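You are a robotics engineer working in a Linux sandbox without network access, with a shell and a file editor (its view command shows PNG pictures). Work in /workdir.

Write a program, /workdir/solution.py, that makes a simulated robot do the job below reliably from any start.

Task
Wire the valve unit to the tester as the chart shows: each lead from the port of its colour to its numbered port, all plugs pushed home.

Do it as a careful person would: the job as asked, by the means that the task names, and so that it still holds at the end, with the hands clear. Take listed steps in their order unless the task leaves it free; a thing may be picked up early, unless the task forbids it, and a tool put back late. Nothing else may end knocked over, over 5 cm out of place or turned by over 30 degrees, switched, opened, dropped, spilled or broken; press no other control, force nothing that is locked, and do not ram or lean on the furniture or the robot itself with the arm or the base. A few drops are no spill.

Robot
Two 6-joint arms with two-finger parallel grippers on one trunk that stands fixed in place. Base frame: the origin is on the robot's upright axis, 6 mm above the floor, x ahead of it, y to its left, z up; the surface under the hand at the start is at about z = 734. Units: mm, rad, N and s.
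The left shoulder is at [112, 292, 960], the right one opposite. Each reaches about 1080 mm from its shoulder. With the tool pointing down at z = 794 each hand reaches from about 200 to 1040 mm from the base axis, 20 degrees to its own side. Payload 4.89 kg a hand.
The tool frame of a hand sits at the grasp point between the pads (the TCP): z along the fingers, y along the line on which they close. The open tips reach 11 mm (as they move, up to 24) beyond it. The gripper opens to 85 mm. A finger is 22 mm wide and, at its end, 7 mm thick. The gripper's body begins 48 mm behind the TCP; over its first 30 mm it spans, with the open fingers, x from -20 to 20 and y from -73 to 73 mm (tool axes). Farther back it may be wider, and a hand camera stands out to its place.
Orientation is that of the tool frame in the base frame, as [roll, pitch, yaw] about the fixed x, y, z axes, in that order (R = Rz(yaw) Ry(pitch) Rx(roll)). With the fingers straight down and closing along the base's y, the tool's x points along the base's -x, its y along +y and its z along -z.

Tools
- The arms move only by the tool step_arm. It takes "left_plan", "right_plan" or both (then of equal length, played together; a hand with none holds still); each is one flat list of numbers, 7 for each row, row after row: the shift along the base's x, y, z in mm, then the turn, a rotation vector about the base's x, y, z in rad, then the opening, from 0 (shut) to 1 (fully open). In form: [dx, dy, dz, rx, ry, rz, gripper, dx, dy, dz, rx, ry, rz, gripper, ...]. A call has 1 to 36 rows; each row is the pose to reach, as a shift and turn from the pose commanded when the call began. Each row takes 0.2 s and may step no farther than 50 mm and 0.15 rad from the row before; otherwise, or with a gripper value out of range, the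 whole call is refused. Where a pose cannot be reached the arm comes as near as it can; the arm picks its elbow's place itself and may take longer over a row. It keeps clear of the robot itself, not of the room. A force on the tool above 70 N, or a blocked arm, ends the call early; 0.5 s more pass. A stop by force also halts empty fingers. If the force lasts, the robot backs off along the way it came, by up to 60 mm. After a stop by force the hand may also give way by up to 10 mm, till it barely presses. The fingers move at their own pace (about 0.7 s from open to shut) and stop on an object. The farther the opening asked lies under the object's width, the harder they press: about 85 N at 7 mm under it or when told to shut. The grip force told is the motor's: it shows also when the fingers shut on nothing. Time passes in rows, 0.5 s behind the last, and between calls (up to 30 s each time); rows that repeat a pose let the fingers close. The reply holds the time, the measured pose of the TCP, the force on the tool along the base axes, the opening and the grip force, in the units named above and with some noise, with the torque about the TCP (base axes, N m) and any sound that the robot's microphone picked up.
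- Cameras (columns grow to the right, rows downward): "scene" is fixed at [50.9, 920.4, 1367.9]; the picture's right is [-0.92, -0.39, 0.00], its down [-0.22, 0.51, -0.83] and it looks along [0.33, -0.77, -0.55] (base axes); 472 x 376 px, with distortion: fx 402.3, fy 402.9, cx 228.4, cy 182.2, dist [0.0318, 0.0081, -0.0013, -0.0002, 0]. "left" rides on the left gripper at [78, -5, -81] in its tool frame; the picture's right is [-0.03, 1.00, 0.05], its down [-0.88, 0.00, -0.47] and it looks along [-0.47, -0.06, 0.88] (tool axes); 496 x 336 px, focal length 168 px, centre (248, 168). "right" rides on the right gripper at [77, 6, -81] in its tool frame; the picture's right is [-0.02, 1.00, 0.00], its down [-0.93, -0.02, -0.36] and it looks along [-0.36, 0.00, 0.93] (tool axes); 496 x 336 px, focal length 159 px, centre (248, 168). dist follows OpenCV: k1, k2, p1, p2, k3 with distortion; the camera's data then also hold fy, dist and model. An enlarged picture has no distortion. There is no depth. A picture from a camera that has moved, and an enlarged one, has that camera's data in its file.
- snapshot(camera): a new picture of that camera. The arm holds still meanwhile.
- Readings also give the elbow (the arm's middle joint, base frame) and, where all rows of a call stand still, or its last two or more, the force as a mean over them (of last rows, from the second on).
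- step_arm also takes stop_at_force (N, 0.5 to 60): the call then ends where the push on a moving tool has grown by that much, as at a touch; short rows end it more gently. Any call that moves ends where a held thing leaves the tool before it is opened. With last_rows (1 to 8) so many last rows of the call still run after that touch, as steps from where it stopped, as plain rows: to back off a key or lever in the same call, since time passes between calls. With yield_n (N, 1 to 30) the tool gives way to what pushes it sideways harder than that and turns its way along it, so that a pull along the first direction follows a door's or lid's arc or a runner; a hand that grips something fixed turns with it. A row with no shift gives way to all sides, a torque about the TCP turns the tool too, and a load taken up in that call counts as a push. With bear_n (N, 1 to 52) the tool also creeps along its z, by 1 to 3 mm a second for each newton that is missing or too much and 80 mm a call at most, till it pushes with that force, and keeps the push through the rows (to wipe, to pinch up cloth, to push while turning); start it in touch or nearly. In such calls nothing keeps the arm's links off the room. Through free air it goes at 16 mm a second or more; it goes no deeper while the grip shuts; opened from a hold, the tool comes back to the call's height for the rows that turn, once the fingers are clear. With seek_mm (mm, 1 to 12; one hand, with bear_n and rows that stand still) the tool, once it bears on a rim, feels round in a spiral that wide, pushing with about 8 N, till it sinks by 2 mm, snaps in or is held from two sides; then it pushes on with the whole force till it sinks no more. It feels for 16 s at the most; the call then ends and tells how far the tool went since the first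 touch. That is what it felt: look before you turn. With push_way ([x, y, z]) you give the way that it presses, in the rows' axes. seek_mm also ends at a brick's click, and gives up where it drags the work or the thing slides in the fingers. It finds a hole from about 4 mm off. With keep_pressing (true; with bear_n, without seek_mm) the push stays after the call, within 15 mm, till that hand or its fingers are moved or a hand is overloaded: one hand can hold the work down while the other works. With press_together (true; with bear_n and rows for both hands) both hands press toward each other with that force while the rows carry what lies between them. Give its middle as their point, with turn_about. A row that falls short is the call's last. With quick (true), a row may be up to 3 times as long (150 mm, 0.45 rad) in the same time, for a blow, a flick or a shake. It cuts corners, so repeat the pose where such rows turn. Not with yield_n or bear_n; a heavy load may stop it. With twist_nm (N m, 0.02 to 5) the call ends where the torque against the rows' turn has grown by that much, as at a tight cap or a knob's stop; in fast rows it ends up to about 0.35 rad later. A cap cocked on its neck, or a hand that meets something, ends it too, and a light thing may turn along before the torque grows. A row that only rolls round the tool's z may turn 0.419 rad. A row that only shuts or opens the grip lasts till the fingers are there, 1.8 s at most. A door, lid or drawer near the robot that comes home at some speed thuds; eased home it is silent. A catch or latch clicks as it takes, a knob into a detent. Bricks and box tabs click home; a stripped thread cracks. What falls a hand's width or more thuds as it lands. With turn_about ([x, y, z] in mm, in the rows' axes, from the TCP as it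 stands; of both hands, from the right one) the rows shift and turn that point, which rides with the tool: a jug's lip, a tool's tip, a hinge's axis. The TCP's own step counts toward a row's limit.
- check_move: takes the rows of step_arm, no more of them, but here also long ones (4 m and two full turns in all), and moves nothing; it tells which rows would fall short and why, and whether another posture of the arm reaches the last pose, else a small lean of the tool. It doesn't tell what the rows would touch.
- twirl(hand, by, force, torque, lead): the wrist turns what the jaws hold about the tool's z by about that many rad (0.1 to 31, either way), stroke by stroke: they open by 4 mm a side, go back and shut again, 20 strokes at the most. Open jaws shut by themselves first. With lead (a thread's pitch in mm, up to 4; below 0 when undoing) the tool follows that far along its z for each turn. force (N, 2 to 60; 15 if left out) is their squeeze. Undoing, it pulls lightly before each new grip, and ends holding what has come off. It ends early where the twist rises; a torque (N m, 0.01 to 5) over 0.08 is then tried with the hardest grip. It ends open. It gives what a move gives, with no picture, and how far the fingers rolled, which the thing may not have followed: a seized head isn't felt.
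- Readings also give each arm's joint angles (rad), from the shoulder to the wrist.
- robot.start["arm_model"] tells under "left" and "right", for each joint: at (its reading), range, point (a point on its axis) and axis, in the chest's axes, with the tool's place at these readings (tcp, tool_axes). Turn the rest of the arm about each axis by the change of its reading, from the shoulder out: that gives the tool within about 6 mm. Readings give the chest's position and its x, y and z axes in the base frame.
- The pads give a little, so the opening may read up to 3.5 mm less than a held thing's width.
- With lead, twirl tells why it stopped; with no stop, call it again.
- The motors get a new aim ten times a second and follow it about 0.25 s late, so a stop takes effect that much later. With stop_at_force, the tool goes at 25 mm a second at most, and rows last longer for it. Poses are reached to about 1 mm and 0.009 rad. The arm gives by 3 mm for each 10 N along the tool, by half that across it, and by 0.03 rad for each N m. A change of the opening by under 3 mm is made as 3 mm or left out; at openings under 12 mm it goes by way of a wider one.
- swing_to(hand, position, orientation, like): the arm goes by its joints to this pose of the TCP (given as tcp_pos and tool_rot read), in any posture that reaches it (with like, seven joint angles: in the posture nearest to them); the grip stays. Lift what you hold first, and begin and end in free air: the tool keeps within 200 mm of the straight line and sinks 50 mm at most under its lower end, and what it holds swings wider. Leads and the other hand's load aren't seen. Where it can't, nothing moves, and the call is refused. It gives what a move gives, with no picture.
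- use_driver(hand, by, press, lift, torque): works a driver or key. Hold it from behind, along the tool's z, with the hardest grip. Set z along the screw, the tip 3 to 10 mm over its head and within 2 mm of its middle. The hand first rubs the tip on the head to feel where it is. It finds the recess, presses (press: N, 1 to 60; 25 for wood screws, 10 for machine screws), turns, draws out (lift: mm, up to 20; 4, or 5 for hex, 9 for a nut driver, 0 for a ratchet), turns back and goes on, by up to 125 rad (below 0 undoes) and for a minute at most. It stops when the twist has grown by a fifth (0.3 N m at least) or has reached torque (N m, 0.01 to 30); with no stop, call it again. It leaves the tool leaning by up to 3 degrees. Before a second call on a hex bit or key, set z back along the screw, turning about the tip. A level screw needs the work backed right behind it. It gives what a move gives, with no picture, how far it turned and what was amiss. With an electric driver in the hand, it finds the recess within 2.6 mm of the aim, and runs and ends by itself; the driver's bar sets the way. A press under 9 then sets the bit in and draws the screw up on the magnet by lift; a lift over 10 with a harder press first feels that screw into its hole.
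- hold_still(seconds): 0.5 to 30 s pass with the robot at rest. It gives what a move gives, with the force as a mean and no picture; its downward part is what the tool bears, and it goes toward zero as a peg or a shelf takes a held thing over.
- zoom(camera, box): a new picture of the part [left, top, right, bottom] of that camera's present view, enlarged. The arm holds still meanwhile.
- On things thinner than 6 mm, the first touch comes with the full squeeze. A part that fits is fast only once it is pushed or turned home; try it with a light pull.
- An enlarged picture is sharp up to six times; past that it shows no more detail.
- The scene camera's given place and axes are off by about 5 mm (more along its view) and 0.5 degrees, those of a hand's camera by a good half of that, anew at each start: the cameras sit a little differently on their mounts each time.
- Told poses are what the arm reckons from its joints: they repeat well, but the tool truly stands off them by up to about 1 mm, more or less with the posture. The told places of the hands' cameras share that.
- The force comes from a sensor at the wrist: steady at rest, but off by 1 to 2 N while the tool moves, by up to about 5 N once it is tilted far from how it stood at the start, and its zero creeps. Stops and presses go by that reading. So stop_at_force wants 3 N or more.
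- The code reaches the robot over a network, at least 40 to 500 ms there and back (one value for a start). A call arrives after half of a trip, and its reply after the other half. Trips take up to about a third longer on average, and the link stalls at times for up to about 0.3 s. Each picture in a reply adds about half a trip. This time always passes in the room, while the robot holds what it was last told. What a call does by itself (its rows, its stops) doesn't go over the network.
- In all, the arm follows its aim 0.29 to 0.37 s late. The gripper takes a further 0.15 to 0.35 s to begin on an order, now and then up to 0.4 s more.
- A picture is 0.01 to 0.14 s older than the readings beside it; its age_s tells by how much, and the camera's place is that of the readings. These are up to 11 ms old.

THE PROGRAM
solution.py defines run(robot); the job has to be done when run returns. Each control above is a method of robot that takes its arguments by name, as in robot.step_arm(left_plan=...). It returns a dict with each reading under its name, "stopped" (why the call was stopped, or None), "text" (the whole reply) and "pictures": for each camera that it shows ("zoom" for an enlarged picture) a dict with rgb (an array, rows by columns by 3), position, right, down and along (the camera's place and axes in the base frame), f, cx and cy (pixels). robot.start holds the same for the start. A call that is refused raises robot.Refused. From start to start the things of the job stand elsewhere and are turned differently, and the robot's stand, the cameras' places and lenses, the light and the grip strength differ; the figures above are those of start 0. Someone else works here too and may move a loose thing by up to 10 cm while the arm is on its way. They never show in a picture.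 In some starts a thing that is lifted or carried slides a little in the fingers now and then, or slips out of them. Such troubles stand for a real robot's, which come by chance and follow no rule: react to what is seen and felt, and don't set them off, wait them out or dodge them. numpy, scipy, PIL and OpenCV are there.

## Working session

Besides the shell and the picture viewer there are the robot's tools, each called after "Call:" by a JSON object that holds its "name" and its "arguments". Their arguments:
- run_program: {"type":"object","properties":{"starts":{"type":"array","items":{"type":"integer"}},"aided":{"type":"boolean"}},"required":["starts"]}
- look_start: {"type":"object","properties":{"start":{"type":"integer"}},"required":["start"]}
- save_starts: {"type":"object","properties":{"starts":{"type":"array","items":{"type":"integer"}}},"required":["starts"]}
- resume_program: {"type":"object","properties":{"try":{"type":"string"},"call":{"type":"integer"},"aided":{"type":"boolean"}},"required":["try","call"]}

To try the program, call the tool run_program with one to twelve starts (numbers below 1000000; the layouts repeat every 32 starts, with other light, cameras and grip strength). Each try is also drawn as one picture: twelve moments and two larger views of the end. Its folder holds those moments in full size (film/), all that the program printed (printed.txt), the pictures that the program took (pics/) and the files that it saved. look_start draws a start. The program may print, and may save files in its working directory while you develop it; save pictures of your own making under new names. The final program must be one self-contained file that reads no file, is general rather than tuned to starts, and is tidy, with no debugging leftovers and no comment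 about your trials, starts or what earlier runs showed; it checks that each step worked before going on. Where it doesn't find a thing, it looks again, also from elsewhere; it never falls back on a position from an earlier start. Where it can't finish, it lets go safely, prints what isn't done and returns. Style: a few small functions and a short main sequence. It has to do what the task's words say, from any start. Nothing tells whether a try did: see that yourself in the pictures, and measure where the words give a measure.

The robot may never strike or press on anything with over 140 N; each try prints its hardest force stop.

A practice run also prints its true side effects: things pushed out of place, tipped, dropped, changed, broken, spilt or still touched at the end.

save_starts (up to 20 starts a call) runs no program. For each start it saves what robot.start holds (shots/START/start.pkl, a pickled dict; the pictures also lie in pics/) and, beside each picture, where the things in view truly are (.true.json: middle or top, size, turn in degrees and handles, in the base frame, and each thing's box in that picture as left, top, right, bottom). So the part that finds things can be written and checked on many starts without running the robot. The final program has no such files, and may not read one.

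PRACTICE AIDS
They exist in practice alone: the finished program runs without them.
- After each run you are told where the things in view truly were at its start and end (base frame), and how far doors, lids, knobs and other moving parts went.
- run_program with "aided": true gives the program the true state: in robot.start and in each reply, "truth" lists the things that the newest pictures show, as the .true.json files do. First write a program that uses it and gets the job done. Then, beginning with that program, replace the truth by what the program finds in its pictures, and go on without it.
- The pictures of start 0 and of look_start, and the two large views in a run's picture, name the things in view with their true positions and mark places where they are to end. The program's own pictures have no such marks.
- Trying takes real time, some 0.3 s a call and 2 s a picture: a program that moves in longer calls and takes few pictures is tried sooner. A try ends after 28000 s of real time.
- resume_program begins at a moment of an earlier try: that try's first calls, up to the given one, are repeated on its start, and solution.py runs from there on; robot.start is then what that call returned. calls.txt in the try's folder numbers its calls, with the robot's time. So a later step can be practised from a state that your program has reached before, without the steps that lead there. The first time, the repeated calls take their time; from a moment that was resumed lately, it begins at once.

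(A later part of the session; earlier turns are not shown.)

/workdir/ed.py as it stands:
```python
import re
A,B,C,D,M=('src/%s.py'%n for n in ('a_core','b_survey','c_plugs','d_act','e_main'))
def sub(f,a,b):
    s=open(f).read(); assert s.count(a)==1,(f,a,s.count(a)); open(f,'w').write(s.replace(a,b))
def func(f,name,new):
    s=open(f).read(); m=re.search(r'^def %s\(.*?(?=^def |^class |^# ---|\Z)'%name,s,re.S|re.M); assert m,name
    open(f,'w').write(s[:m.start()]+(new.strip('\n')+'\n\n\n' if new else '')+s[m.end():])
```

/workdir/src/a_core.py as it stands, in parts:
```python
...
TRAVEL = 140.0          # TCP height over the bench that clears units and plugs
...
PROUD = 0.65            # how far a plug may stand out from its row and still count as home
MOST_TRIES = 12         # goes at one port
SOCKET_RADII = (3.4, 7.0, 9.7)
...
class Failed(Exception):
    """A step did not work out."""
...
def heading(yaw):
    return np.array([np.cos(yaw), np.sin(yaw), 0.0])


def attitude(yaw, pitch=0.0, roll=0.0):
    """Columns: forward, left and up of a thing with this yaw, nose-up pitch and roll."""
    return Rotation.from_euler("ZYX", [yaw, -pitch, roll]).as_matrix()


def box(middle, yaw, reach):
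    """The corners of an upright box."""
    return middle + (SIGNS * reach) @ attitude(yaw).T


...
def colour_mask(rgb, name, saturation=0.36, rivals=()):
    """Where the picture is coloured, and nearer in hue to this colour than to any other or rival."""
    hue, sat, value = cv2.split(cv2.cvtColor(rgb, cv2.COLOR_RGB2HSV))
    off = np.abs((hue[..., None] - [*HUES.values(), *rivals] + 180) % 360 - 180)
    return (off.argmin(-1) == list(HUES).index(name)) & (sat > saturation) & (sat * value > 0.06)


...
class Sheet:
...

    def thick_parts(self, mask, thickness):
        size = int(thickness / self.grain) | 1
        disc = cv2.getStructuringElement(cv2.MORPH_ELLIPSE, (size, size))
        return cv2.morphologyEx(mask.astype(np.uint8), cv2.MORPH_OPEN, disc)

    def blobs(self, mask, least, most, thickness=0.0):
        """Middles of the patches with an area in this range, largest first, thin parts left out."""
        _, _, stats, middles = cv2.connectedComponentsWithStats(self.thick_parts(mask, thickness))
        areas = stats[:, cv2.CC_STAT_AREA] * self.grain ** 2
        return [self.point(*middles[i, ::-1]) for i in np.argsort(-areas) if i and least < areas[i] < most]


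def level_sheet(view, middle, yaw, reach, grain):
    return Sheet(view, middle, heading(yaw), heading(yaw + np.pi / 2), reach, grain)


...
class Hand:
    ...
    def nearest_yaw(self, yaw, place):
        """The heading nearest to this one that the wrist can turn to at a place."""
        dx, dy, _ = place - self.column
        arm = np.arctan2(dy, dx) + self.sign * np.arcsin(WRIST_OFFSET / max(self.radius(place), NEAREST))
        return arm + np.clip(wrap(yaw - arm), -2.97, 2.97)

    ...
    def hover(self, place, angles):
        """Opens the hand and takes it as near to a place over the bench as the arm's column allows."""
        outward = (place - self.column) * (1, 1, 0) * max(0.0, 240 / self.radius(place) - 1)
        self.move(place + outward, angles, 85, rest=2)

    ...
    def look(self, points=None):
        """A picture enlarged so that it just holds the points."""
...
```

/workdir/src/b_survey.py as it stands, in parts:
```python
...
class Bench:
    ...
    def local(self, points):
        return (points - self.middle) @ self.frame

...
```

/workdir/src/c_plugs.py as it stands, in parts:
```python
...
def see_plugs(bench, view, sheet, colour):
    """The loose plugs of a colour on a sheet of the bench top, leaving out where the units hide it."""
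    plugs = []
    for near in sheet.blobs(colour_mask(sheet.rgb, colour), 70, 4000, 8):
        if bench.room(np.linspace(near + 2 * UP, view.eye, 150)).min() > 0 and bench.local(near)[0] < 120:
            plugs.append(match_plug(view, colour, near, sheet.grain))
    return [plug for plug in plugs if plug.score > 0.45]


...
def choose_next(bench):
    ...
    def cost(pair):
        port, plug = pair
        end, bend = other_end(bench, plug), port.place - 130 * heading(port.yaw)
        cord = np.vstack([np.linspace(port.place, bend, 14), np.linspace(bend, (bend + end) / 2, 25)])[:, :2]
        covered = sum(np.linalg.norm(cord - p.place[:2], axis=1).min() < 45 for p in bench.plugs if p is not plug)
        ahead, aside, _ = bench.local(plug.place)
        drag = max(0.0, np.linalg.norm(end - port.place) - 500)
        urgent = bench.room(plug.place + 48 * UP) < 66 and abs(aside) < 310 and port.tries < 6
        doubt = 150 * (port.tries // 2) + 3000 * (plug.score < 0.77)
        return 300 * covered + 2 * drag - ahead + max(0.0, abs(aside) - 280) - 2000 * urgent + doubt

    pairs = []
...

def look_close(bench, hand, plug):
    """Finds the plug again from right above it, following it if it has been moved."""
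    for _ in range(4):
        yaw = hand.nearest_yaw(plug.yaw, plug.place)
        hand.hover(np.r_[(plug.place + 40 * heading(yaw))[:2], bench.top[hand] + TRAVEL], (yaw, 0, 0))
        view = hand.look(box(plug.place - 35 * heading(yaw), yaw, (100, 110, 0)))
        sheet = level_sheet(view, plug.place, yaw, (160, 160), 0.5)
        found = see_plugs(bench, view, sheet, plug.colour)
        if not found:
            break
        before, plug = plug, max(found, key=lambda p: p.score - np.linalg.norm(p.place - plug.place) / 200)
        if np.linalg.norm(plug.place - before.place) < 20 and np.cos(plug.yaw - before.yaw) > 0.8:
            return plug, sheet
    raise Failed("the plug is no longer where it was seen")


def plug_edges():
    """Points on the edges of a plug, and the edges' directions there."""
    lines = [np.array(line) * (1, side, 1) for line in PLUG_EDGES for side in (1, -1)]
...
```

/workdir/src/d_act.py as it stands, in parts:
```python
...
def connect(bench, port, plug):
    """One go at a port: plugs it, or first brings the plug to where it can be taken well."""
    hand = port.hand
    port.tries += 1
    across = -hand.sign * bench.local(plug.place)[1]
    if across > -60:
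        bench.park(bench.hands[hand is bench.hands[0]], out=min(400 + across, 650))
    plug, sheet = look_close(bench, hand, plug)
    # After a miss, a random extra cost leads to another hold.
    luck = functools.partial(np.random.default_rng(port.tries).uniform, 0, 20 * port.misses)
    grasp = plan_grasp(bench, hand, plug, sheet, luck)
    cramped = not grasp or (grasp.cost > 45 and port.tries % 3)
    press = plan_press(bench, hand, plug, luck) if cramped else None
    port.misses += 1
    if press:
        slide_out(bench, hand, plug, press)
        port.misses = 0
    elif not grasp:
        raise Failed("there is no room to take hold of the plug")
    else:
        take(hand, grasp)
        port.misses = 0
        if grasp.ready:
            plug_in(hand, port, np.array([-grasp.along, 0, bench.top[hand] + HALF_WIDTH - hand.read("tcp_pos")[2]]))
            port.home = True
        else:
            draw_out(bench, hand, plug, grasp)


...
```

View /workdir/v.png

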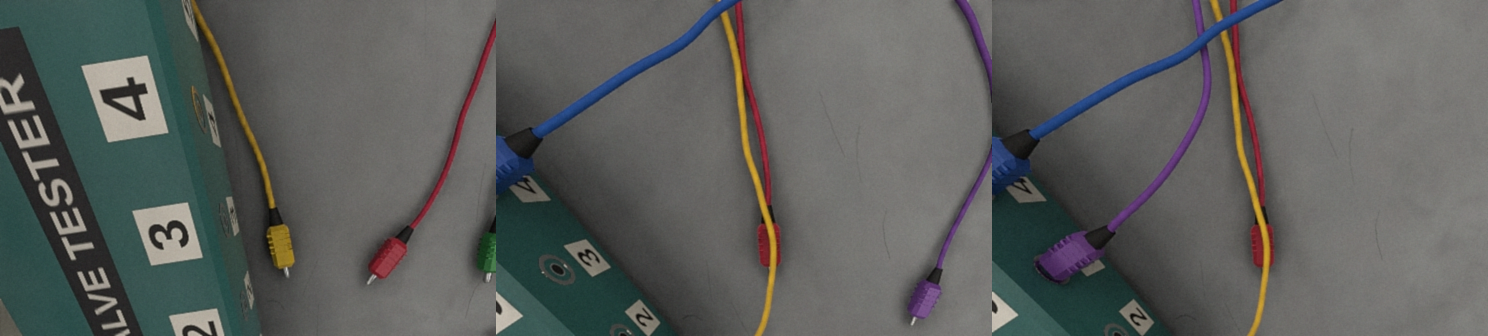

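```bash
cd /workdir && cat > e.py <<'E'
from ed import *
sub(A,'''MOST_TRIES = 12 ''','''BRINK = 265.0           # a plug farther than this in front of the units could be nudged off the bench
MOST_TRIES = 12 ''')
sub(A,'''    def thick_parts(self, mask, thickness):
        size = int(thickness / self.grain) | 1
        disc = cv2.getStructuringElement(cv2.MORPH_ELLIPSE, (size, size))
        return cv2.morphologyEx(mask.astype(np.uint8), cv2.MORPH_OPEN, disc)
''','''    def thick_parts(self, mask, thickness):
        size = int(thickness / self.grain) | 1
        disc = cv2.getStructuringElement(cv2.MORPH_ELLIPSE, (size, size))
        return cv2.morphologyEx(mask.astype(np.uint8), cv2.MORPH_OPEN, disc)

    def bridged(self, mask, width):
        """The mask with its gaps up to this width filled."""
        return self.thick_parts(~mask, width) == 0
''')
sub(C,'''    plugs = []
    for near in sheet.blobs(colour_mask(sheet.rgb, colour), 70, 4000, 8):
''','''    plugs, own = [], colour_mask(sheet.rgb, colour)
    crossing = sheet.bridged(own, 10) & (np.ptp(sheet.rgb, axis=-1) > 0.25 * sheet.rgb.max(-1))    # cords over a plug
    for near in sheet.blobs(own | crossing, 70, 4000, 8):
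''')
func(C,'look_close','''
def look_close(bench, hand, plug):
    """Finds the plug again from above it, or else from a side, following it if it has been moved."""
    sides = [0, 50, -50]
    for _ in range(5):
        yaw = hand.nearest_yaw(plug.yaw, plug.place)
        hand.hover(np.r_[(plug.place + attitude(yaw) @ (40, sides[0], 0))[:2], bench.top[hand] + TRAVEL], (yaw, 0, 0))
        view = hand.look(box(plug.place - 35 * heading(yaw), yaw, (100, 110, 0)))
        sheet = level_sheet(view, plug.place, yaw, (160, 160), 0.5)
        found = see_plugs(bench, view, sheet, plug.colour)
        if found:
            before, plug = plug, max(found, key=lambda p: p.score - np.linalg.norm(p.place - plug.place) / 200)
            if np.linalg.norm(plug.place - before.place) < 20 and np.cos(plug.yaw - before.yaw) > 0.8:
                return plug, sheet
        elif sides.pop(0) < 0:
            break
    raise Failed("the plug is no longer where it was seen")
''')
sub(C,'''        return 300 * covered + 2 * drag - ahead + max(0.0, abs(aside) - 280) - 2000 * urgent + doubt
''','''        risky = bench.local(end)[0] < min(ahead, -BRINK)    # the end that is near the edge goes first
        return 300 * covered + 2 * drag - ahead + max(0.0, abs(aside) - 280) - 2000 * urgent + 4000 * risky + doubt
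''')
E
python3 e.py; ls shots | wc -l
```

```text
12
```

Call:
{"name": "save_starts", "arguments": {"starts": [24,128,129,130,131,132,133,134,135,136,137,138,139,140,141,142,143,144,145,146]}}

```text
shots/24: start.pkl, pics/000_scene.true.json, pics/000_right.true.json, pics/000_left.true.json
shots/128: start.pkl, pics/000_scene.true.json, pics/000_right.true.json, pics/000_left.true.json
shots/129: start.pkl, pics/000_scene.true.json, pics/000_right.true.json, pics/000_left.true.json
shots/130: start.pkl, pics/000_scene.true.json, pics/000_right.true.json, pics/000_left.true.json
shots/131: start.pkl, pics/000_scene.true.json, pics/000_right.true.json, pics/000_left.true.json
shots/132: start.pkl, pics/000_scene.true.json, pics/000_right.true.json, pics/000_left.true.json
shots/133: start.pkl, pics/000_scene.true.json, pics/000_right.true.json, pics/000_left.true.json
shots/134: start.pkl, pics/000_scene.true.json, pics/000_right.true.json, pics/000_left.true.json
shots/135: start.pkl, pics/000_scene.true.json, pics/000_right.true.json, pics/000_left.true.json
shots/136: start.pkl, pics/000_scene.true.json, pics/000_right.true.json, pics/000_left.true.json
shots/137: start.pkl, pics/000_scene.true.json, pics/000_right.true.json, pics/000_left.true.json
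shots/138: start.pkl, pics/000_scene.true.json, pics/000_right.true.json, pics/000_left.true.json
shots/139: start.pkl, pics/000_scene.true.json, pics/000_right.true.json, pics/000_left.true.json
shots/140: start.pkl, pics/000_scene.true.json, pics/000_right.true.json, pics/000_left.true.json
shots/141: start.pkl, pics/000_scene.true.json, pics/000_right.true.json, pics/000_left.true.json
shots/142: start.pkl, pics/000_scene.true.json, pics/000_right.true.json, pics/000_left.true.json
shots/143: start.pkl, pics/000_scene.true.json, pics/000_right.true.json, pics/000_left.true.json
shots/144: start.pkl, pics/000_scene.true.json, pics/000_right.true.json, pics/000_left.true.json
shots/145: start.pkl, pics/000_scene.true.json, pics/000_right.true.json, pics/000_left.true.json
shots/146: start.pkl, pics/000_scene.true.json, pics/000_right.true.json, pics/000_left.true.json
```

```bash
cd /workdir && cat src/a_core.py src/b_survey.py
```

```text
"""Wires the valve unit to the tester as the chart shows. Units: mm, rad, N."""
import functools
import itertools
from collections import Counter, namedtuple

import cv2
import numpy as np
from scipy import ndimage
from scipy.optimize import least_squares, minimize
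from scipy.signal import find_peaks
from scipy.spatial.transform import Rotation

UP = np.array([0.0, 0.0, 1.0])
FINGERS_DOWN = np.diag([-1.0, 1.0, -1.0])
HUES = {"red": 0, "yellow": 48, "green": 138, "blue": 224, "purple": 280, "teal": 186}
LEADS = ("red", "yellow", "green", "blue", "purple")
BENCH_GUESS = 740.0     # only aims the first pictures; the height is measured after that
TRAVEL = 140.0          # TCP height over the bench that clears units and plugs
TIPS = 24.5             # fingertips beyond the TCP when nearly shut
WRIST = 275.0           # from the fingertips up to the wrist
WRIST_OFFSET = 133.0    # of the wrist from the arm's plane
NEAREST = 272.0         # how near the wrist may come to the arm's column
GIVE = 0.36             # of the hand under a push, in mm for each newton
PROUD = 0.65            # how far a plug may stand out from its row and still count as home
BRINK = 265.0           # a plug farther than this in front of the units could be nudged off the bench
MOST_TRIES = 12         # goes at one port
SOCKET_RADII = (3.4, 7.0, 9.7)
HALF_LENGTH, HALF_WIDTH, PIN, CORD = 15.0, 7.5, 9.0, 4.5    # a plug's body, its pin, the cord's thickness
SIGNS = np.array(list(itertools.product((-1, 1), repeat=3)))
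# The edges of a plug's left half as seen from above and behind: nose, top, boot, cord and ribs.
PLUG_EDGES = [[(12, 0, 7.5), (12, 4.5, 7.5), (12, 7.5, 4.5)], [(12, 4.5, 7.5), (-12, 4.5, 7.5), (-15, 4.5, 4.5)],
              [(-15, 0, 5.25), (-15, 2.6, 4.55), (-15, 4.55, 2.6), (-15, 5.25, 0), (-27, 3, 0)],
              [(-27, 0, 2.1), (-27, 1.5, 1.5), (-27, 2.1, 0)],
              *([(x, 4.8, 7.6), (x, 6.6, 7.6)] for x in (-10.2, -9.3, -6.1, -5.2, -2.05, -1.15, 2.05, 2.95))]
# Solid blocks (from, to) round a unit's middle port: into the unit, leftward, up from the bench.
BLOCKS = {"tester": [((0, -136, 0), (115, 136, 91)), ((30, -158, 0), (80, 158, 20))],
          "valve unit": [((0, -118, 0), (60, 118, 70)), ((18, -120, 0), (60, 120, 90)),
                         ((2, -128, 0), (65, 128, 36)), ((-10, -147, 0), (75, 147, 7))]}
# Ways to take hold: the hand's roll, the fingertips' height over the bench, their play on each side.
HOLDS = ((0, 1.5, 5), (0, 1.5, 3), (0, 5.5, 4), (0, 8.5, 3), (0.25, 6, 3), (-0.25, 6, 3))

Plug = namedtuple("Plug", "colour place yaw score")
Grasp = namedtuple("Grasp", "cost place angles opening along ready")


class Failed(Exception):
    """A step did not work out."""


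# ---------------------------------------------------------------- geometry

def unit(v):
    return v / np.linalg.norm(v)


def wrap(angle):
    return (angle + np.pi) % (2 * np.pi) - np.pi


def heading(yaw):
    return np.array([np.cos(yaw), np.sin(yaw), 0.0])


def attitude(yaw, pitch=0.0, roll=0.0):
    """Columns: forward, left and up of a thing with this yaw, nose-up pitch and roll."""
    return Rotation.from_euler("ZYX", [yaw, -pitch, roll]).as_matrix()


def box(middle, yaw, reach):
    """The corners of an upright box."""
    return middle + (SIGNS * reach) @ attitude(yaw).T


def triangulate(eyes, points):
    """The point nearest to the sight lines from eyes through points."""
    across = [np.eye(3) - np.outer(unit(p - e), unit(p - e)) for e, p in zip(eyes, points)]
    return np.linalg.solve(sum(across), sum(m @ e for m, e in zip(across, eyes)))


def even_row(points):
    """The evenly spaced row nearest to the ordered points, and their misfit in steps."""
    index = np.arange(len(points))
    step, first = np.polyfit(index, np.array(points), 1)
    row = first + np.outer(index, step)
    return row, np.linalg.norm(row - points, axis=1).max() / max(np.linalg.norm(step), 1e-6)


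# ---------------------------------------------------------------- pictures

def colour_mask(rgb, name, saturation=0.36, rivals=()):
    """Where the picture is coloured, and nearer in hue to this colour than to any other or rival."""
    hue, sat, value = cv2.split(cv2.cvtColor(rgb, cv2.COLOR_RGB2HSV))
    off = np.abs((hue[..., None] - [*HUES.values(), *rivals] + 180) % 360 - 180)
    return (off.argmin(-1) == list(HUES).index(name)) & (sat > saturation) & (sat * value > 0.06)


def edge_field(rgb, blur):
    """For each pixel a complex number: the edge's strength (0 to 1) at twice the angle of its normal."""
    smooth = cv2.GaussianBlur(np.sqrt(rgb), (0, 0), blur)
    edges = ((np.gradient(smooth, axis=0) + 1j * np.gradient(smooth, axis=1)) ** 2).sum(-1)
    return edges / (np.abs(edges) + 0.25 * np.percentile(np.abs(edges), 90) + 1e-9)


class View:
    """A white-balanced picture with its camera: eye, and axes (rows: right, down, along)."""

    def __init__(self, picture, gains, shift, turn):
        self.rgb = (picture["rgb"] * gains / 255).astype(np.float32)
        told = np.array([picture["right"], picture["down"], picture["along"]])
        self.eye = picture["position"] + shift @ told
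        self.axes = Rotation.from_rotvec(turn).as_matrix() @ told
        self.f, self.centre = picture["f"], np.array([picture["cx"], picture["cy"]]) - 0.5

    def project(self, points):
        q = (points - self.eye) @ self.axes.T
        return self.centre + self.f * q[..., :2] / np.maximum(q[..., 2:], 1.0)


class Sheet:
    """A view redrawn true to scale on a plane: rows run along u and columns along v."""

    def __init__(self, view, middle, u, v, reach, grain):
        self.u, self.v, self.grain = u, v, grain
        a, b = (np.arange(-r, r + grain / 2, grain) for r in reach)
        self.points = middle + a[:, None, None] * u + b[None, :, None] * v
        self.rgb = cv2.remap(view.rgb, view.project(self.points).astype(np.float32), None, cv2.INTER_LINEAR)

    def point(self, row, column):
        return self.points[0, 0] + self.grain * (row * self.u + column * self.v)

    def sample(self, image, points, outside=0.0):
        at = (points - self.points[0, 0]) @ np.array([self.u, self.v]).T / self.grain
        return ndimage.map_coordinates(image.astype(np.float32), np.moveaxis(at, -1, 0), order=1, cval=outside)

    def thick_parts(self, mask, thickness):
        size = int(thickness / self.grain) | 1
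        disc = cv2.getStructuringElement(cv2.MORPH_ELLIPSE, (size, size))
        return cv2.morphologyEx(mask.astype(np.uint8), cv2.MORPH_OPEN, disc)

    def bridged(self, mask, width):
        """The mask with its gaps up to this width filled."""
        return self.thick_parts(~mask, width) == 0

    def blobs(self, mask, least, most, thickness=0.0):
        """Middles of the patches with an area in this range, largest first, thin parts left out."""
        _, _, stats, middles = cv2.connectedComponentsWithStats(self.thick_parts(mask, thickness))
        areas = stats[:, cv2.CC_STAT_AREA] * self.grain ** 2
        return [self.point(*middles[i, ::-1]) for i in np.argsort(-areas) if i and least < areas[i] < most]


def level_sheet(view, middle, yaw, reach, grain):
    return Sheet(view, middle, heading(yaw), heading(yaw + np.pi / 2), reach, grain)


# ---------------------------------------------------------------- one arm with its camera

class Hand:
    """Keeps the commanded pose (aim, angles, opening), the last reply and the camera's corrections."""

    def __init__(self, robot, side):
        self.robot, self.side, self.reply, self.heard = robot, side, robot.start, ""
        self.sign = 1 if side == "left" else -1
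        self.aim, self.angles, self.opening = self.read("tcp_pos"), self.read_angles(), 85.0
        self.column = np.add(robot.start["arm_model"][side]["point"][0], robot.start["chest position"])
        picture = robot.start["pictures"][side]
        frame = attitude(*self.angles)
        self.lens = (picture["position"] - self.aim) @ frame
        self.lens_axes = np.array([picture["right"], picture["down"], picture["along"]]) @ frame
        self.f, self.size = picture["f"], np.array(picture["rgb"].shape[1::-1])
        self.shift, self.turn, self.gains = np.zeros(3), np.zeros(3), np.ones(3)

    def call(self, control, **arguments):
        try:
            return getattr(self.robot, control)(**arguments)
        except self.robot.Refused as refusal:
            raise Failed(f"{control} was refused ({refusal})") from refusal

    def read(self, name):
        return np.array(self.reply[f"{self.side}_{name}"], float)

    def nearest_yaw(self, yaw, place):
        """The heading nearest to this one that the wrist can turn to at a place."""
        dx, dy, _ = place - self.column
        arm = np.arctan2(dy, dx) + self.sign * np.arcsin(WRIST_OFFSET / max(self.radius(place), NEAREST))
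        return arm + np.clip(wrap(yaw - arm), -2.97, 2.97)

    def read_angles(self):
        frame = Rotation.from_euler("xyz", self.read("tool_rot")).as_matrix() @ FINGERS_DOWN
        yaw, pitch, roll = Rotation.from_matrix(frame).as_euler("ZYX")
        arm = -self.sign * self.read("joint angles")[0]
        return np.array([arm + wrap(yaw - arm), -pitch, roll])

    def plan(self, poses):
        back = attitude(*self.angles).T
        rows = [[*(p[:3] - self.aim), *Rotation.from_matrix(attitude(*p[3:]) @ back).as_rotvec(), self.opening / 85]
                for p in poses]
        return {f"{self.side}_plan": np.ravel(rows).tolist()}

    def move(self, place=None, angles=None, opening=None, step=40.0, rest=1, **options):
        """Goes straight to a pose (angles: yaw, pitch, roll). False if it was stopped or fell short."""
        self.opening = self.opening if opening is None else opening
        start = np.r_[self.aim, self.angles]
        goal = np.r_[self.aim if place is None else place, self.angles if angles is None else angles]
        count = int(max(np.linalg.norm((goal - start)[:3]) / step, np.abs(goal - start)[3:].sum() / 0.14)) + 1
        poses = list(np.linspace(start, goal, count + 1)[1:]) + [goal] * rest
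        self.heard = ""
        for first in range(0, len(poses), 22):
            part = poses[first:first + 22]
            self.reply = self.call("step_arm", **self.plan(part), **options)
            self.heard += self.reply.get("heard", "")
            self.aim, self.angles = part[-1][:3], part[-1][3:]
            off = self.read("tcp_pos") - self.aim
            loaded = np.linalg.norm(self.read("ft_force")) > 4
            short = "out of reach" in self.reply["text"] or (np.linalg.norm(off) > 4 and not loaded)
            if self.reply["stopped"] or short:
                self.aim, self.angles = self.read("tcp_pos"), self.read_angles()
                return False
            if not loaded:
                self.aim = self.aim + 0.25 * off
                self.angles = self.angles + 0.25 * (self.read_angles() - self.angles)
        return True

    def reaches(self, places, angles):
        poses = [np.r_[place, angles] for place in places]
        return "short by" not in self.call("check_move", **self.plan(poses))["text"]

    def radius(self, points):
        """The distance from the column that the arm stands on."""
        return np.linalg.norm((points - self.column)[..., :2], axis=-1)

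    def hover(self, place, angles):
        """Opens the hand and takes it as near to a place over the bench as the arm's column allows."""
        outward = (place - self.column) * (1, 1, 0) * max(0.0, 240 / self.radius(place) - 1)
        self.move(place + outward, angles, 85, rest=2)

    def grip(self, opening):
        """Sets the jaws and gives the gap that they came to."""
        self.move(opening=opening)
        return float(self.read("finger_gap"))

    def peer(self, point, distance, angles, slant=0.4):
        """Brings the camera this far from a point, seen at a slant from the fingers' direction."""
        sight = distance * np.array([np.sin(slant), 0.0, -np.cos(slant)])
        return self.move(point - attitude(*angles) @ (self.lens + sight), angles, rest=2)

    def look(self, points=None):
        """A picture enlarged so that it just holds the points."""
        low, high = np.zeros(2), self.size
        if points is not None:
            q = ((points - self.read("tcp_pos")) @ attitude(*self.read_angles()) - self.lens) @ self.lens_axes.T
            pixels = np.clip(self.size / 2 + self.f * q[:, :2] / np.maximum(q[:, 2:], 1.0), 0, self.size)
            half = self.size / 2 * np.clip((np.ptp(pixels, axis=0) / self.size).max(), 1 / 6, 1)
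            middle = np.clip((pixels.min(0) + pixels.max(0)) / 2, half, self.size - half)
            low, high = middle - half, middle + half
        reply = self.call("zoom", camera=self.side, box=[int(round(x)) for x in (*low, *high)])
        return View(reply["pictures"]["zoom"], self.gains, self.shift, self.turn)

    def balance_white(self, rgb):
        """Takes the prevailing tone of a picture, that of the bench, as grey from now on."""
        pixels = rgb[rgb.min(-1) > 0.15]
        self.gains = self.gains / np.median(pixels / pixels.mean(1, keepdims=True), axis=0)


# ---------------------------------------------------------------- the units and the chart

def row_yaw(row):
    """The heading into a unit whose row runs from left to right."""
    along = row[0] - row[-1]
    return np.arctan2(-along[0], along[1])


def best_row(choices, direction, limit):
    """Of some sets of five points, the most even row: its order along the direction, and its points."""
    rows = []
    for points in map(np.array, choices):
        order = np.argsort(points @ direction)
        rows.append((even_row(points[order])[1], order, points[order]))
    misfit, order, points = min(rows, key=lambda row: row[0], default=(np.inf, None, None))
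    return (order, points) if misfit < limit else None


def spot_tester(hand):
    """Roughly where the middle of the teal tester is."""
    home = hand.aim
    hand.balance_white(hand.look().rgb[:hand.size[1] // 2])
    for shift in ((0, 0, 0), (-80, 120, 0), (60, -60, 0), (-150, 0, 0)):
        hand.move(home + shift, (0, 0.2, 0))
        sheet = level_sheet(hand.look(), np.array([700.0, 250.0, BENCH_GUESS + 80]), 0.0, (450, 600), 3.0)
        teal = ndimage.binary_closing(colour_mask(sheet.rgb, "teal", 0.3), iterations=3)
        found = sheet.blobs(ndimage.binary_fill_holes(teal), 10000, 80000, 25)
        if found:
            return found[0]
    raise Failed("the tester was not found")


def see_labels(sheet):
    """The white number labels on the tester's top."""
    teal = colour_mask(sheet.rgb, "teal", 0.22)
    if not teal.any():
        return None
    white = ndimage.binary_fill_holes(teal) & ~teal & (sheet.rgb.min(-1) > np.median(sheet.rgb[teal].max(-1)))
    labels = sheet.blobs(ndimage.binary_fill_holes(ndimage.binary_closing(white, iterations=3)), 350, 1300, 12)
    return best_row(itertools.combinations(labels[:10], 5), -sheet.v, 0.1)


def see_caps(sheet):
    """The coloured caps on the valve unit, told apart from its orange connectors."""
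    caps = [sheet.blobs(colour_mask(sheet.rgb, colour, 0.3, rivals=(28,)), 200, 1000, 12)[:4] for colour in LEADS]
    return best_row(itertools.product(*caps), -sheet.v, 0.2)


def locate_row(hand, middle, yaw, see):
    """Places a row of five marks on top of a unit from two sides. Gives their order and points."""
    eyes, rows = [], []
    for ahead, aside in ((0, 60), (0, -60), (-50, 0), (30, 130), (30, -130), (-80, 80)):
        hand.peer(middle + attitude(yaw) @ (ahead, aside, 0), 260, (yaw, 0, 0), slant=0.3)
        view = hand.look(box(middle, yaw, (90, 190, 0)))
        found = see(level_sheet(view, middle, yaw, (110, 220), 1.0))
        if found:
            eyes.append(view.eye)
            rows.append(found[1])
        if len(rows) == 2:
            return found[0], np.array([triangulate(eyes, pair) for pair in zip(*rows)])
    raise Failed("the marks on a unit were not found")


def see_socket(view, near, yaw, search=10.0):
    """The middle of the concentric rings of a socket near a point on a unit's face, or None."""
    sheet = Sheet(view, near, UP, heading(yaw + np.pi / 2), (search + 12, search + 12), 0.25)
    edges = edge_field(sheet.rgb, 1.0)
    offsets = np.arange(-12, 12.1, 0.25)
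    offsets = offsets[:, None] + 1j * offsets
    rings = sum(np.exp(-2 * (np.abs(offsets) - r) ** 2) / r for r in SOCKET_RADII)
    kernel = rings * np.exp(2j * np.angle(offsets)) / rings.sum()
    score = sum(cv2.matchTemplate(part(edges).astype(np.float32), part(kernel).astype(np.float32), cv2.TM_CCORR)
                for part in (np.real, np.imag))
    if score.max() < 0.25:
        return None
    return sheet.point(*np.add(ndimage.center_of_mass(np.maximum(score - 0.85 * score.max(), 0)), 48))


def fit_sockets(sightings, guess):
    """The sockets' places and the error of the camera's mount (shift, turn) that best explain the sightings."""
    def misses(x):
        shift, turn, ports = x[:3], Rotation.from_rotvec(x[3:6]).as_matrix(), x[6:].reshape(-1, 3)
        off = [np.cross(turn @ (view.axes @ (ports[i] - view.eye) - shift), unit(view.axes @ (seen - view.eye)))
               for view, i, seen in sightings]
        return np.r_[np.ravel(off) / 0.2, shift / 3.0, x[3:6] / 0.005]

    fit = least_squares(misses, np.r_[np.zeros(6), guess.ravel()], loss="soft_l1", x_scale="jac")
    return fit.x[6:].reshape(-1, 3), fit.x[:3], fit.x[3:6], 0.2 * np.percentile(np.abs(fit.fun), 90)


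def measure_ports(hand, guess):
    """Looks at a row of sockets with the hand turned many ways; that also corrects its camera's mount."""
    yaw, sightings = row_yaw(guess), []
    turns = ((0, 0.35, 0), (0.7, 0.35, 0), (-0.7, 0.35, 0), (0, 0.3, 0.4), (0, 0.3, -0.4))
    looks = [(range(5), 225, 0.47, turn) for turn in turns] + [([i], 185, 0.7, (0, 0, 0)) for i in (0, 4)]
    for farther in (0, 25):
        for which, distance, slant, turn in looks:
            middle = guess[which].mean(0)
            hand.peer(middle, distance + farther, np.add(turn, (yaw, 0, 0)), slant)
            view = hand.look(box(middle, yaw, (0, 24 * len(which), 25)))
            seen = [(view, i, see_socket(view, guess[i], yaw)) for i in which]
            sightings += [s for s in seen if s[2] is not None]
        if np.bincount([s[1] for s in sightings], minlength=5).min() >= 4:
            ports, shift, turn, miss = fit_sockets(sightings, guess)
            row, misfit = even_row(ports)
            if miss < 0.6 and misfit < 0.02:
                hand.shift, hand.turn = shift, turn
                return row
    raise Failed("the sockets of a unit could not be measured")


def see_chart(sheet):
    """The colours from the top down, as most upright cuts meet them in five evenly spaced lines, or None."""
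    tints = [np.ptp(sheet.rgb, axis=-1) * colour_mask(sheet.rgb, colour, 0.15) for colour in LEADS]
    tints = ndimage.gaussian_filter(tints, np.divide((0, 5, 6), sheet.grain))
    votes = Counter()
    for cut in np.moveaxis(tints, 2, 0)[::2]:
        lines = [find_peaks(tint, prominence=0.03)[0][:5, None] for tint in cut]
        found = best_row(itertools.product(*lines), [-1], 0.13)
        if found and np.ptp(found[1]) * sheet.grain > 80:
            votes[tuple(LEADS[i] for i in found[0])] += 1
    print('chart', [(''.join(c[0] for c in k), v) for k, v in votes.items()])  #DBG
    return next((order for order, count in votes.most_common(1) if count >= max(10, 0.7 * sum(votes.values()))), None)


def read_chart(hand, middle, yaw):
    """The leads' colours in rows 1 to 5 of the chart behind the units, once two looks agree on them."""
    frame, face, readings = attitude(yaw), attitude(yaw, 1.05), []
    looks = ((-60, 40, 1.0), (-160, 20, 1.0), (40, 20, 1.0), (-100, 0, 0.8), (-220, 0, 0.8), (20, 0, 0.8))
    for aside, back, tilt in looks:
        hand.move(middle + frame @ (-back, aside, 250), (yaw, tilt, 0), rest=2)
        order = see_chart(Sheet(hand.look(), middle + frame @ (250, 0, 130), face[:, 0], face[:, 1], (220, 450), 2.0))
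        if order and order in readings:
            return order
        readings.append(order)
    raise Failed("the chart could not be read")


class Port:
    """A socket: its unit, the hand that serves it, the lead it takes, its mouth and the heading into it."""

    def __init__(self, owner, hand, colour, place, yaw):
        self.owner, self.hand, self.colour, self.place, self.yaw = owner, hand, colour, place, yaw
        self.home, self.tries, self.misses = False, 0, 0


class Bench:
    """The work place. Its middle is on the bench top between the units, in line with their faces."""

    def __init__(self, robot):
        self.hands = left, right = Hand(robot, "left"), Hand(robot, "right")
        for hand in self.hands:
            hand.balance_white(hand.look().rgb[:hand.size[1] // 2])
        _, labels = locate_row(left, spot_tester(left), 0.0, see_labels)
        tester = measure_ports(left, labels + attitude(row_yaw(labels)) @ (-20, 0, -31))
        self.yaw = row_yaw(tester)
        self.frame = attitude(self.yaw)
        self.middle = tester[-1] + self.frame @ (0, -70, -56)
        self.park(left)
        order, caps = locate_row(right, tester[-1] + self.frame @ (35, -240, 25), self.yaw, see_caps)
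        valve = measure_ports(right, np.c_[(caps - 34 * heading(row_yaw(caps)))[:, :2], tester[:, 2]])
        chart = read_chart(right, (tester[-1] + valve[0]) / 2, self.yaw)
        self.park(right)
        self.rows = {"tester": tester, "valve unit": valve}
        self.ports = [Port("tester", left, colour, place, self.yaw) for colour, place in zip(chart, tester)]
        self.ports += [Port("valve unit", right, LEADS[i], place, row_yaw(valve)) for i, place in zip(order, valve)]
        self.top = {hand: self.middle[2] for hand in self.hands}
        self.sheets, self.plugs = {}, []

    def local(self, points):
        return (points - self.middle) @ self.frame

    def park(self, hand, back=150, out=300):
        if hand.aim[2] < self.middle[2] + TRAVEL - 10:
            hand.move(np.r_[hand.aim[:2], self.middle[2] + TRAVEL], rest=0)
        hand.hover(self.middle + self.frame @ (-back, hand.sign * out, 300), (self.yaw, -0.08, 0))

    def room(self, points):
        """How far each point is from the units and from the plugs that sit in them."""
        gaps = []
        for owner, row in self.rows.items():
            frame, foot = attitude(row_yaw(row)), np.r_[row[2, :2], self.middle[2]]
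            taken = [(p.place - foot) @ frame for p in self.ports if p.home and p.owner == owner]
            at = (points - foot) @ frame
            for low, high in BLOCKS[owner] + [(p - (60, 8, 14), p + (0, 8, 8)) for p in taken]:
                gaps.append(np.linalg.norm(at - np.clip(at, low, high), axis=-1))
        return np.min(gaps, axis=0)
```

```bash
cd /workdir && cat src/c_plugs.py
```

```text
# ---------------------------------------------------------------- finding plugs

def dark_mask(rgb):
    value = rgb.max(-1)
    return (value > 0) & (value < 0.5 * np.percentile(value, 80)) & (np.ptp(rgb, axis=-1) < 0.1)


def match_plug(view, colour, near, grain):
    """Matches a plug's top view (coloured body, black boot, then cord) near a point."""
    sheet = level_sheet(view, near, 0.0, (60, 60), grain)
    own, dark = (mask.astype(np.float32) for mask in (colour_mask(sheet.rgb, colour), dark_mask(sheet.rgb)))
    offsets = np.arange(-40, 40 + grain / 2, grain)
    offsets = offsets[:, None] + 1j * offsets

    def match(yaw):
        turned = offsets * np.exp(-1j * yaw)

        def patch(start, end, half):
            inside = np.minimum.reduce([turned.real - start, end - turned.real, half - np.abs(turned.imag)])
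            return np.clip(0.5 + inside / 4, 0, 1).astype(np.float32)

        body = patch(-HALF_LENGTH, HALF_LENGTH, HALF_WIDTH)
        coloured = 1.6 * body - 0.6 * patch(-HALF_LENGTH - 7, HALF_LENGTH + 7, HALF_WIDTH + 5) + patch(-39, -30, 3)
        boot = patch(-28, -16, 3.5)
        score = cv2.matchTemplate(own, coloured, cv2.TM_CCORR) + cv2.matchTemplate(dark, boot, cv2.TM_CCORR)
        at = np.unravel_index(score.argmax(), score.shape)
        return Plug(colour, sheet.point(*np.add(at, len(offsets) // 2)), yaw, score.max() / body.sum())

    rough = max(map(match, np.radians(np.arange(-180, 180, 12))), key=lambda plug: plug.score)
    return max(map(match, rough.yaw + np.radians(np.arange(-8, 9, 2))), key=lambda plug: plug.score)


def see_plugs(bench, view, sheet, colour):
    """The loose plugs of a colour on a sheet of the bench top, leaving out where the units hide it."""
    plugs, own = [], colour_mask(sheet.rgb, colour)
    crossing = sheet.bridged(own, 10) & (np.ptp(sheet.rgb, axis=-1) > 0.25 * sheet.rgb.max(-1))    # cords over a plug
    for near in sheet.blobs(own | crossing, 70, 4000, 8):
        if bench.room(np.linspace(near + 2 * UP, view.eye, 150)).min() > 0 and bench.local(near)[0] < 120:
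            plugs.append(match_plug(view, colour, near, sheet.grain))
    return [plug for plug in plugs if plug.score > 0.45]


def survey(bench, back=150, out=300):
    """Each hand looks over its half of the bench; notes the loose plugs."""
    plugs = []
    for hand in bench.hands:
        bench.park(hand, back, out)
    for hand in bench.hands:
        middle = bench.middle + bench.frame @ (-back - 10, hand.sign * (out - 30), HALF_WIDTH)
        view = hand.look(box(middle, bench.yaw, (200, 290, 0)))
        bench.sheets[hand] = sheet = level_sheet(view, middle, bench.yaw, (240, 310), 1.0)
        hand.balance_white(level_sheet(view, middle, bench.yaw, (120, 200), 4.0).rgb)
        plugs += [plug for colour in LEADS for plug in see_plugs(bench, view, sheet, colour)]
    bench.plugs = []
    for plug in sorted(plugs, key=lambda plug: -plug.score):
        same = [p for p in bench.plugs if p.colour == plug.colour]
        wanted = sum(port.colour == plug.colour and not port.home for port in bench.ports)
        if len(same) < wanted and all(np.linalg.norm(p.place - plug.place) > 25 for p in same):
            bench.plugs.append(plug)


def other_end(bench, plug):
    """Where the lead's other plug is, if that is known."""
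    ends = [port.place for port in bench.ports if port.home and port.colour == plug.colour]
    ends = ends or [p.place for p in bench.plugs if p.colour == plug.colour]
    return max(ends, key=lambda end: np.linalg.norm(end - plug.place), default=plug.place)


def choose_next(bench):
    """The port and plug to join next: plugs under the ports first, then so that cords drag and cover least."""
    def cost(pair):
        port, plug = pair
        end, bend = other_end(bench, plug), port.place - 130 * heading(port.yaw)
        cord = np.vstack([np.linspace(port.place, bend, 14), np.linspace(bend, (bend + end) / 2, 25)])[:, :2]
        covered = sum(np.linalg.norm(cord - p.place[:2], axis=1).min() < 45 for p in bench.plugs if p is not plug)
        ahead, aside, _ = bench.local(plug.place)
        drag = max(0.0, np.linalg.norm(end - port.place) - 500)
        urgent = bench.room(plug.place + 48 * UP) < 66 and abs(aside) < 310 and port.tries < 6
        doubt = 150 * (port.tries // 2) + 3000 * (plug.score < 0.77)
        risky = bench.local(end)[0] < min(ahead, -BRINK)    # the end that is near the edge goes first
        return 300 * covered + 2 * drag - ahead + max(0.0, abs(aside) - 280) - 2000 * urgent + 4000 * risky + doubt

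    pairs = []
    for port in (port for port in bench.ports if not port.home and port.tries < MOST_TRIES):
        plugs = [plug for plug in bench.plugs if plug.colour == port.colour]
        if plugs:
            plug = max(plugs, key=lambda p: port.hand.sign * bench.local(p.place)[1])
            unseen = sum(p.colour == port.colour and not p.home for p in bench.ports) > len(plugs)
            if not unseen or port.hand.sign * bench.local(plug.place)[1] > 0:
                pairs.append((port, plug))
    return min(pairs, key=cost, default=None)


def look_close(bench, hand, plug):
    """Finds the plug again from above it, or else from a side, following it if it has been moved."""
    sides = [0, 50, -50]
    for _ in range(5):
        yaw = hand.nearest_yaw(plug.yaw, plug.place)
        hand.hover(np.r_[(plug.place + attitude(yaw) @ (40, sides[0], 0))[:2], bench.top[hand] + TRAVEL], (yaw, 0, 0))
        view = hand.look(box(plug.place - 35 * heading(yaw), yaw, (100, 110, 0)))
        sheet = level_sheet(view, plug.place, yaw, (160, 160), 0.5)
        found = see_plugs(bench, view, sheet, plug.colour)
        if found:
            before, plug = plug, max(found, key=lambda p: p.score - np.linalg.norm(p.place - plug.place) / 200)
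            if np.linalg.norm(plug.place - before.place) < 20 and np.cos(plug.yaw - before.yaw) > 0.8:
                return plug, sheet
        elif sides.pop(0) < 0:
            break
    raise Failed("the plug is no longer where it was seen")


def plug_edges():
    """Points on the edges of a plug, and the edges' directions there."""
    lines = [np.array(line) * (1, side, 1) for line in PLUG_EDGES for side in (1, -1)]
    pieces = [(a, b, int(np.linalg.norm(b - a) / 0.9) + 1) for line in lines for a, b in zip(line, line[1:])]
    return np.moveaxis([(a + (b - a) * (i + 0.5) / n, unit(b - a)) for a, b, n in pieces for i in range(n)], 1, 0)


def match_edges(view, edges, middle, frame, shifts):
    """How well a plug at this middle and attitude, moved by each of the shifts, fits the edges in a view."""
    points, directions = plug_edges() @ frame.T
    slant = np.angle((view.project(middle + points + directions) - view.project(middle + points)) @ (1, 1j))
    pixels = view.project(middle + points + shifts[..., None, :])
    seen = ndimage.map_coordinates(edges, (pixels[..., 1], pixels[..., 0]), order=1)
    return (seen * np.exp(2j * slant)).real.mean(-1)


def see_held(hand, expected):
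    """The held plug's middle from the TCP (forward, left, up) and its pitch."""
    frame = attitude(*hand.read_angles())
    view = hand.look(box(hand.read("tcp_pos") + frame @ (expected - (7, 0, 0)), hand.angles[0], (27, 12, 9)))
    middle = view.eye - hand.shift @ view.axes + frame @ (expected - hand.lens)
    edges, ways = edge_field(view.rgb, 1.2), np.array([(1, 0, 0), (0, 1, 0), unit(expected - hand.lens)])

    def match(shifts, pitch):
        return match_edges(view, edges, middle, frame @ attitude(0, pitch), shifts @ ways @ frame.T)

    shifts = np.array(list(itertools.product(np.arange(-12, 8, 0.4), np.arange(-1.6, 1.7, 0.4), (-5, 0, 5, 10))))
    pitches = np.arange(-0.4, 0.41, 0.04)
    i, j = divmod(np.argmax([match(shifts, pitch) for pitch in pitches]), len(shifts))
    corners = np.r_[shifts[j], pitches[i]] + np.eye(5, 4) * (0.3, 0.3, 2, 0.03)
    fit = minimize(lambda x: -match(x[:3], x[3]), corners[-1],
                   method="Nelder-Mead", options={"initial_simplex": corners})
    print('held', expected + fit.x[:3] @ ways, 'off', fit.x, round(-fit.fun, 2))  #DBG
    if -fit.fun < 0.5:
        raise Failed("the plug does not sit square in the fingers")
    return expected + fit.x[:3] @ ways, fit.x[3]


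def see_seated(view, port):
    """How far the plug in a port stands out from home, or None if no plug of its colour is in it."""
    frame = attitude(port.yaw)
    seat = port.place - HALF_LENGTH * frame[:, 0]
    shifts = np.array(list(itertools.product(np.arange(-PIN - 2, 2, 0.25), np.arange(-1.5, 1.6, 0.25), [0])))
    scores = match_edges(view, edge_field(view.rgb, 0.7), seat, frame, shifts @ frame.T)
    coloured = colour_mask(level_sheet(view, seat + frame @ (-4, 0, 5), port.yaw, (7, 3), 1.0).rgb, port.colour).mean()
    print('inspect', port.colour[0], '%.1f %.1f %.2f' % (-shifts[scores.argmax(), 0], coloured, scores.max()))  #DBG
    return -shifts[scores.argmax(), 0] if coloured > 0.5 and (port.home or scores.max() > 0.3) else None
```

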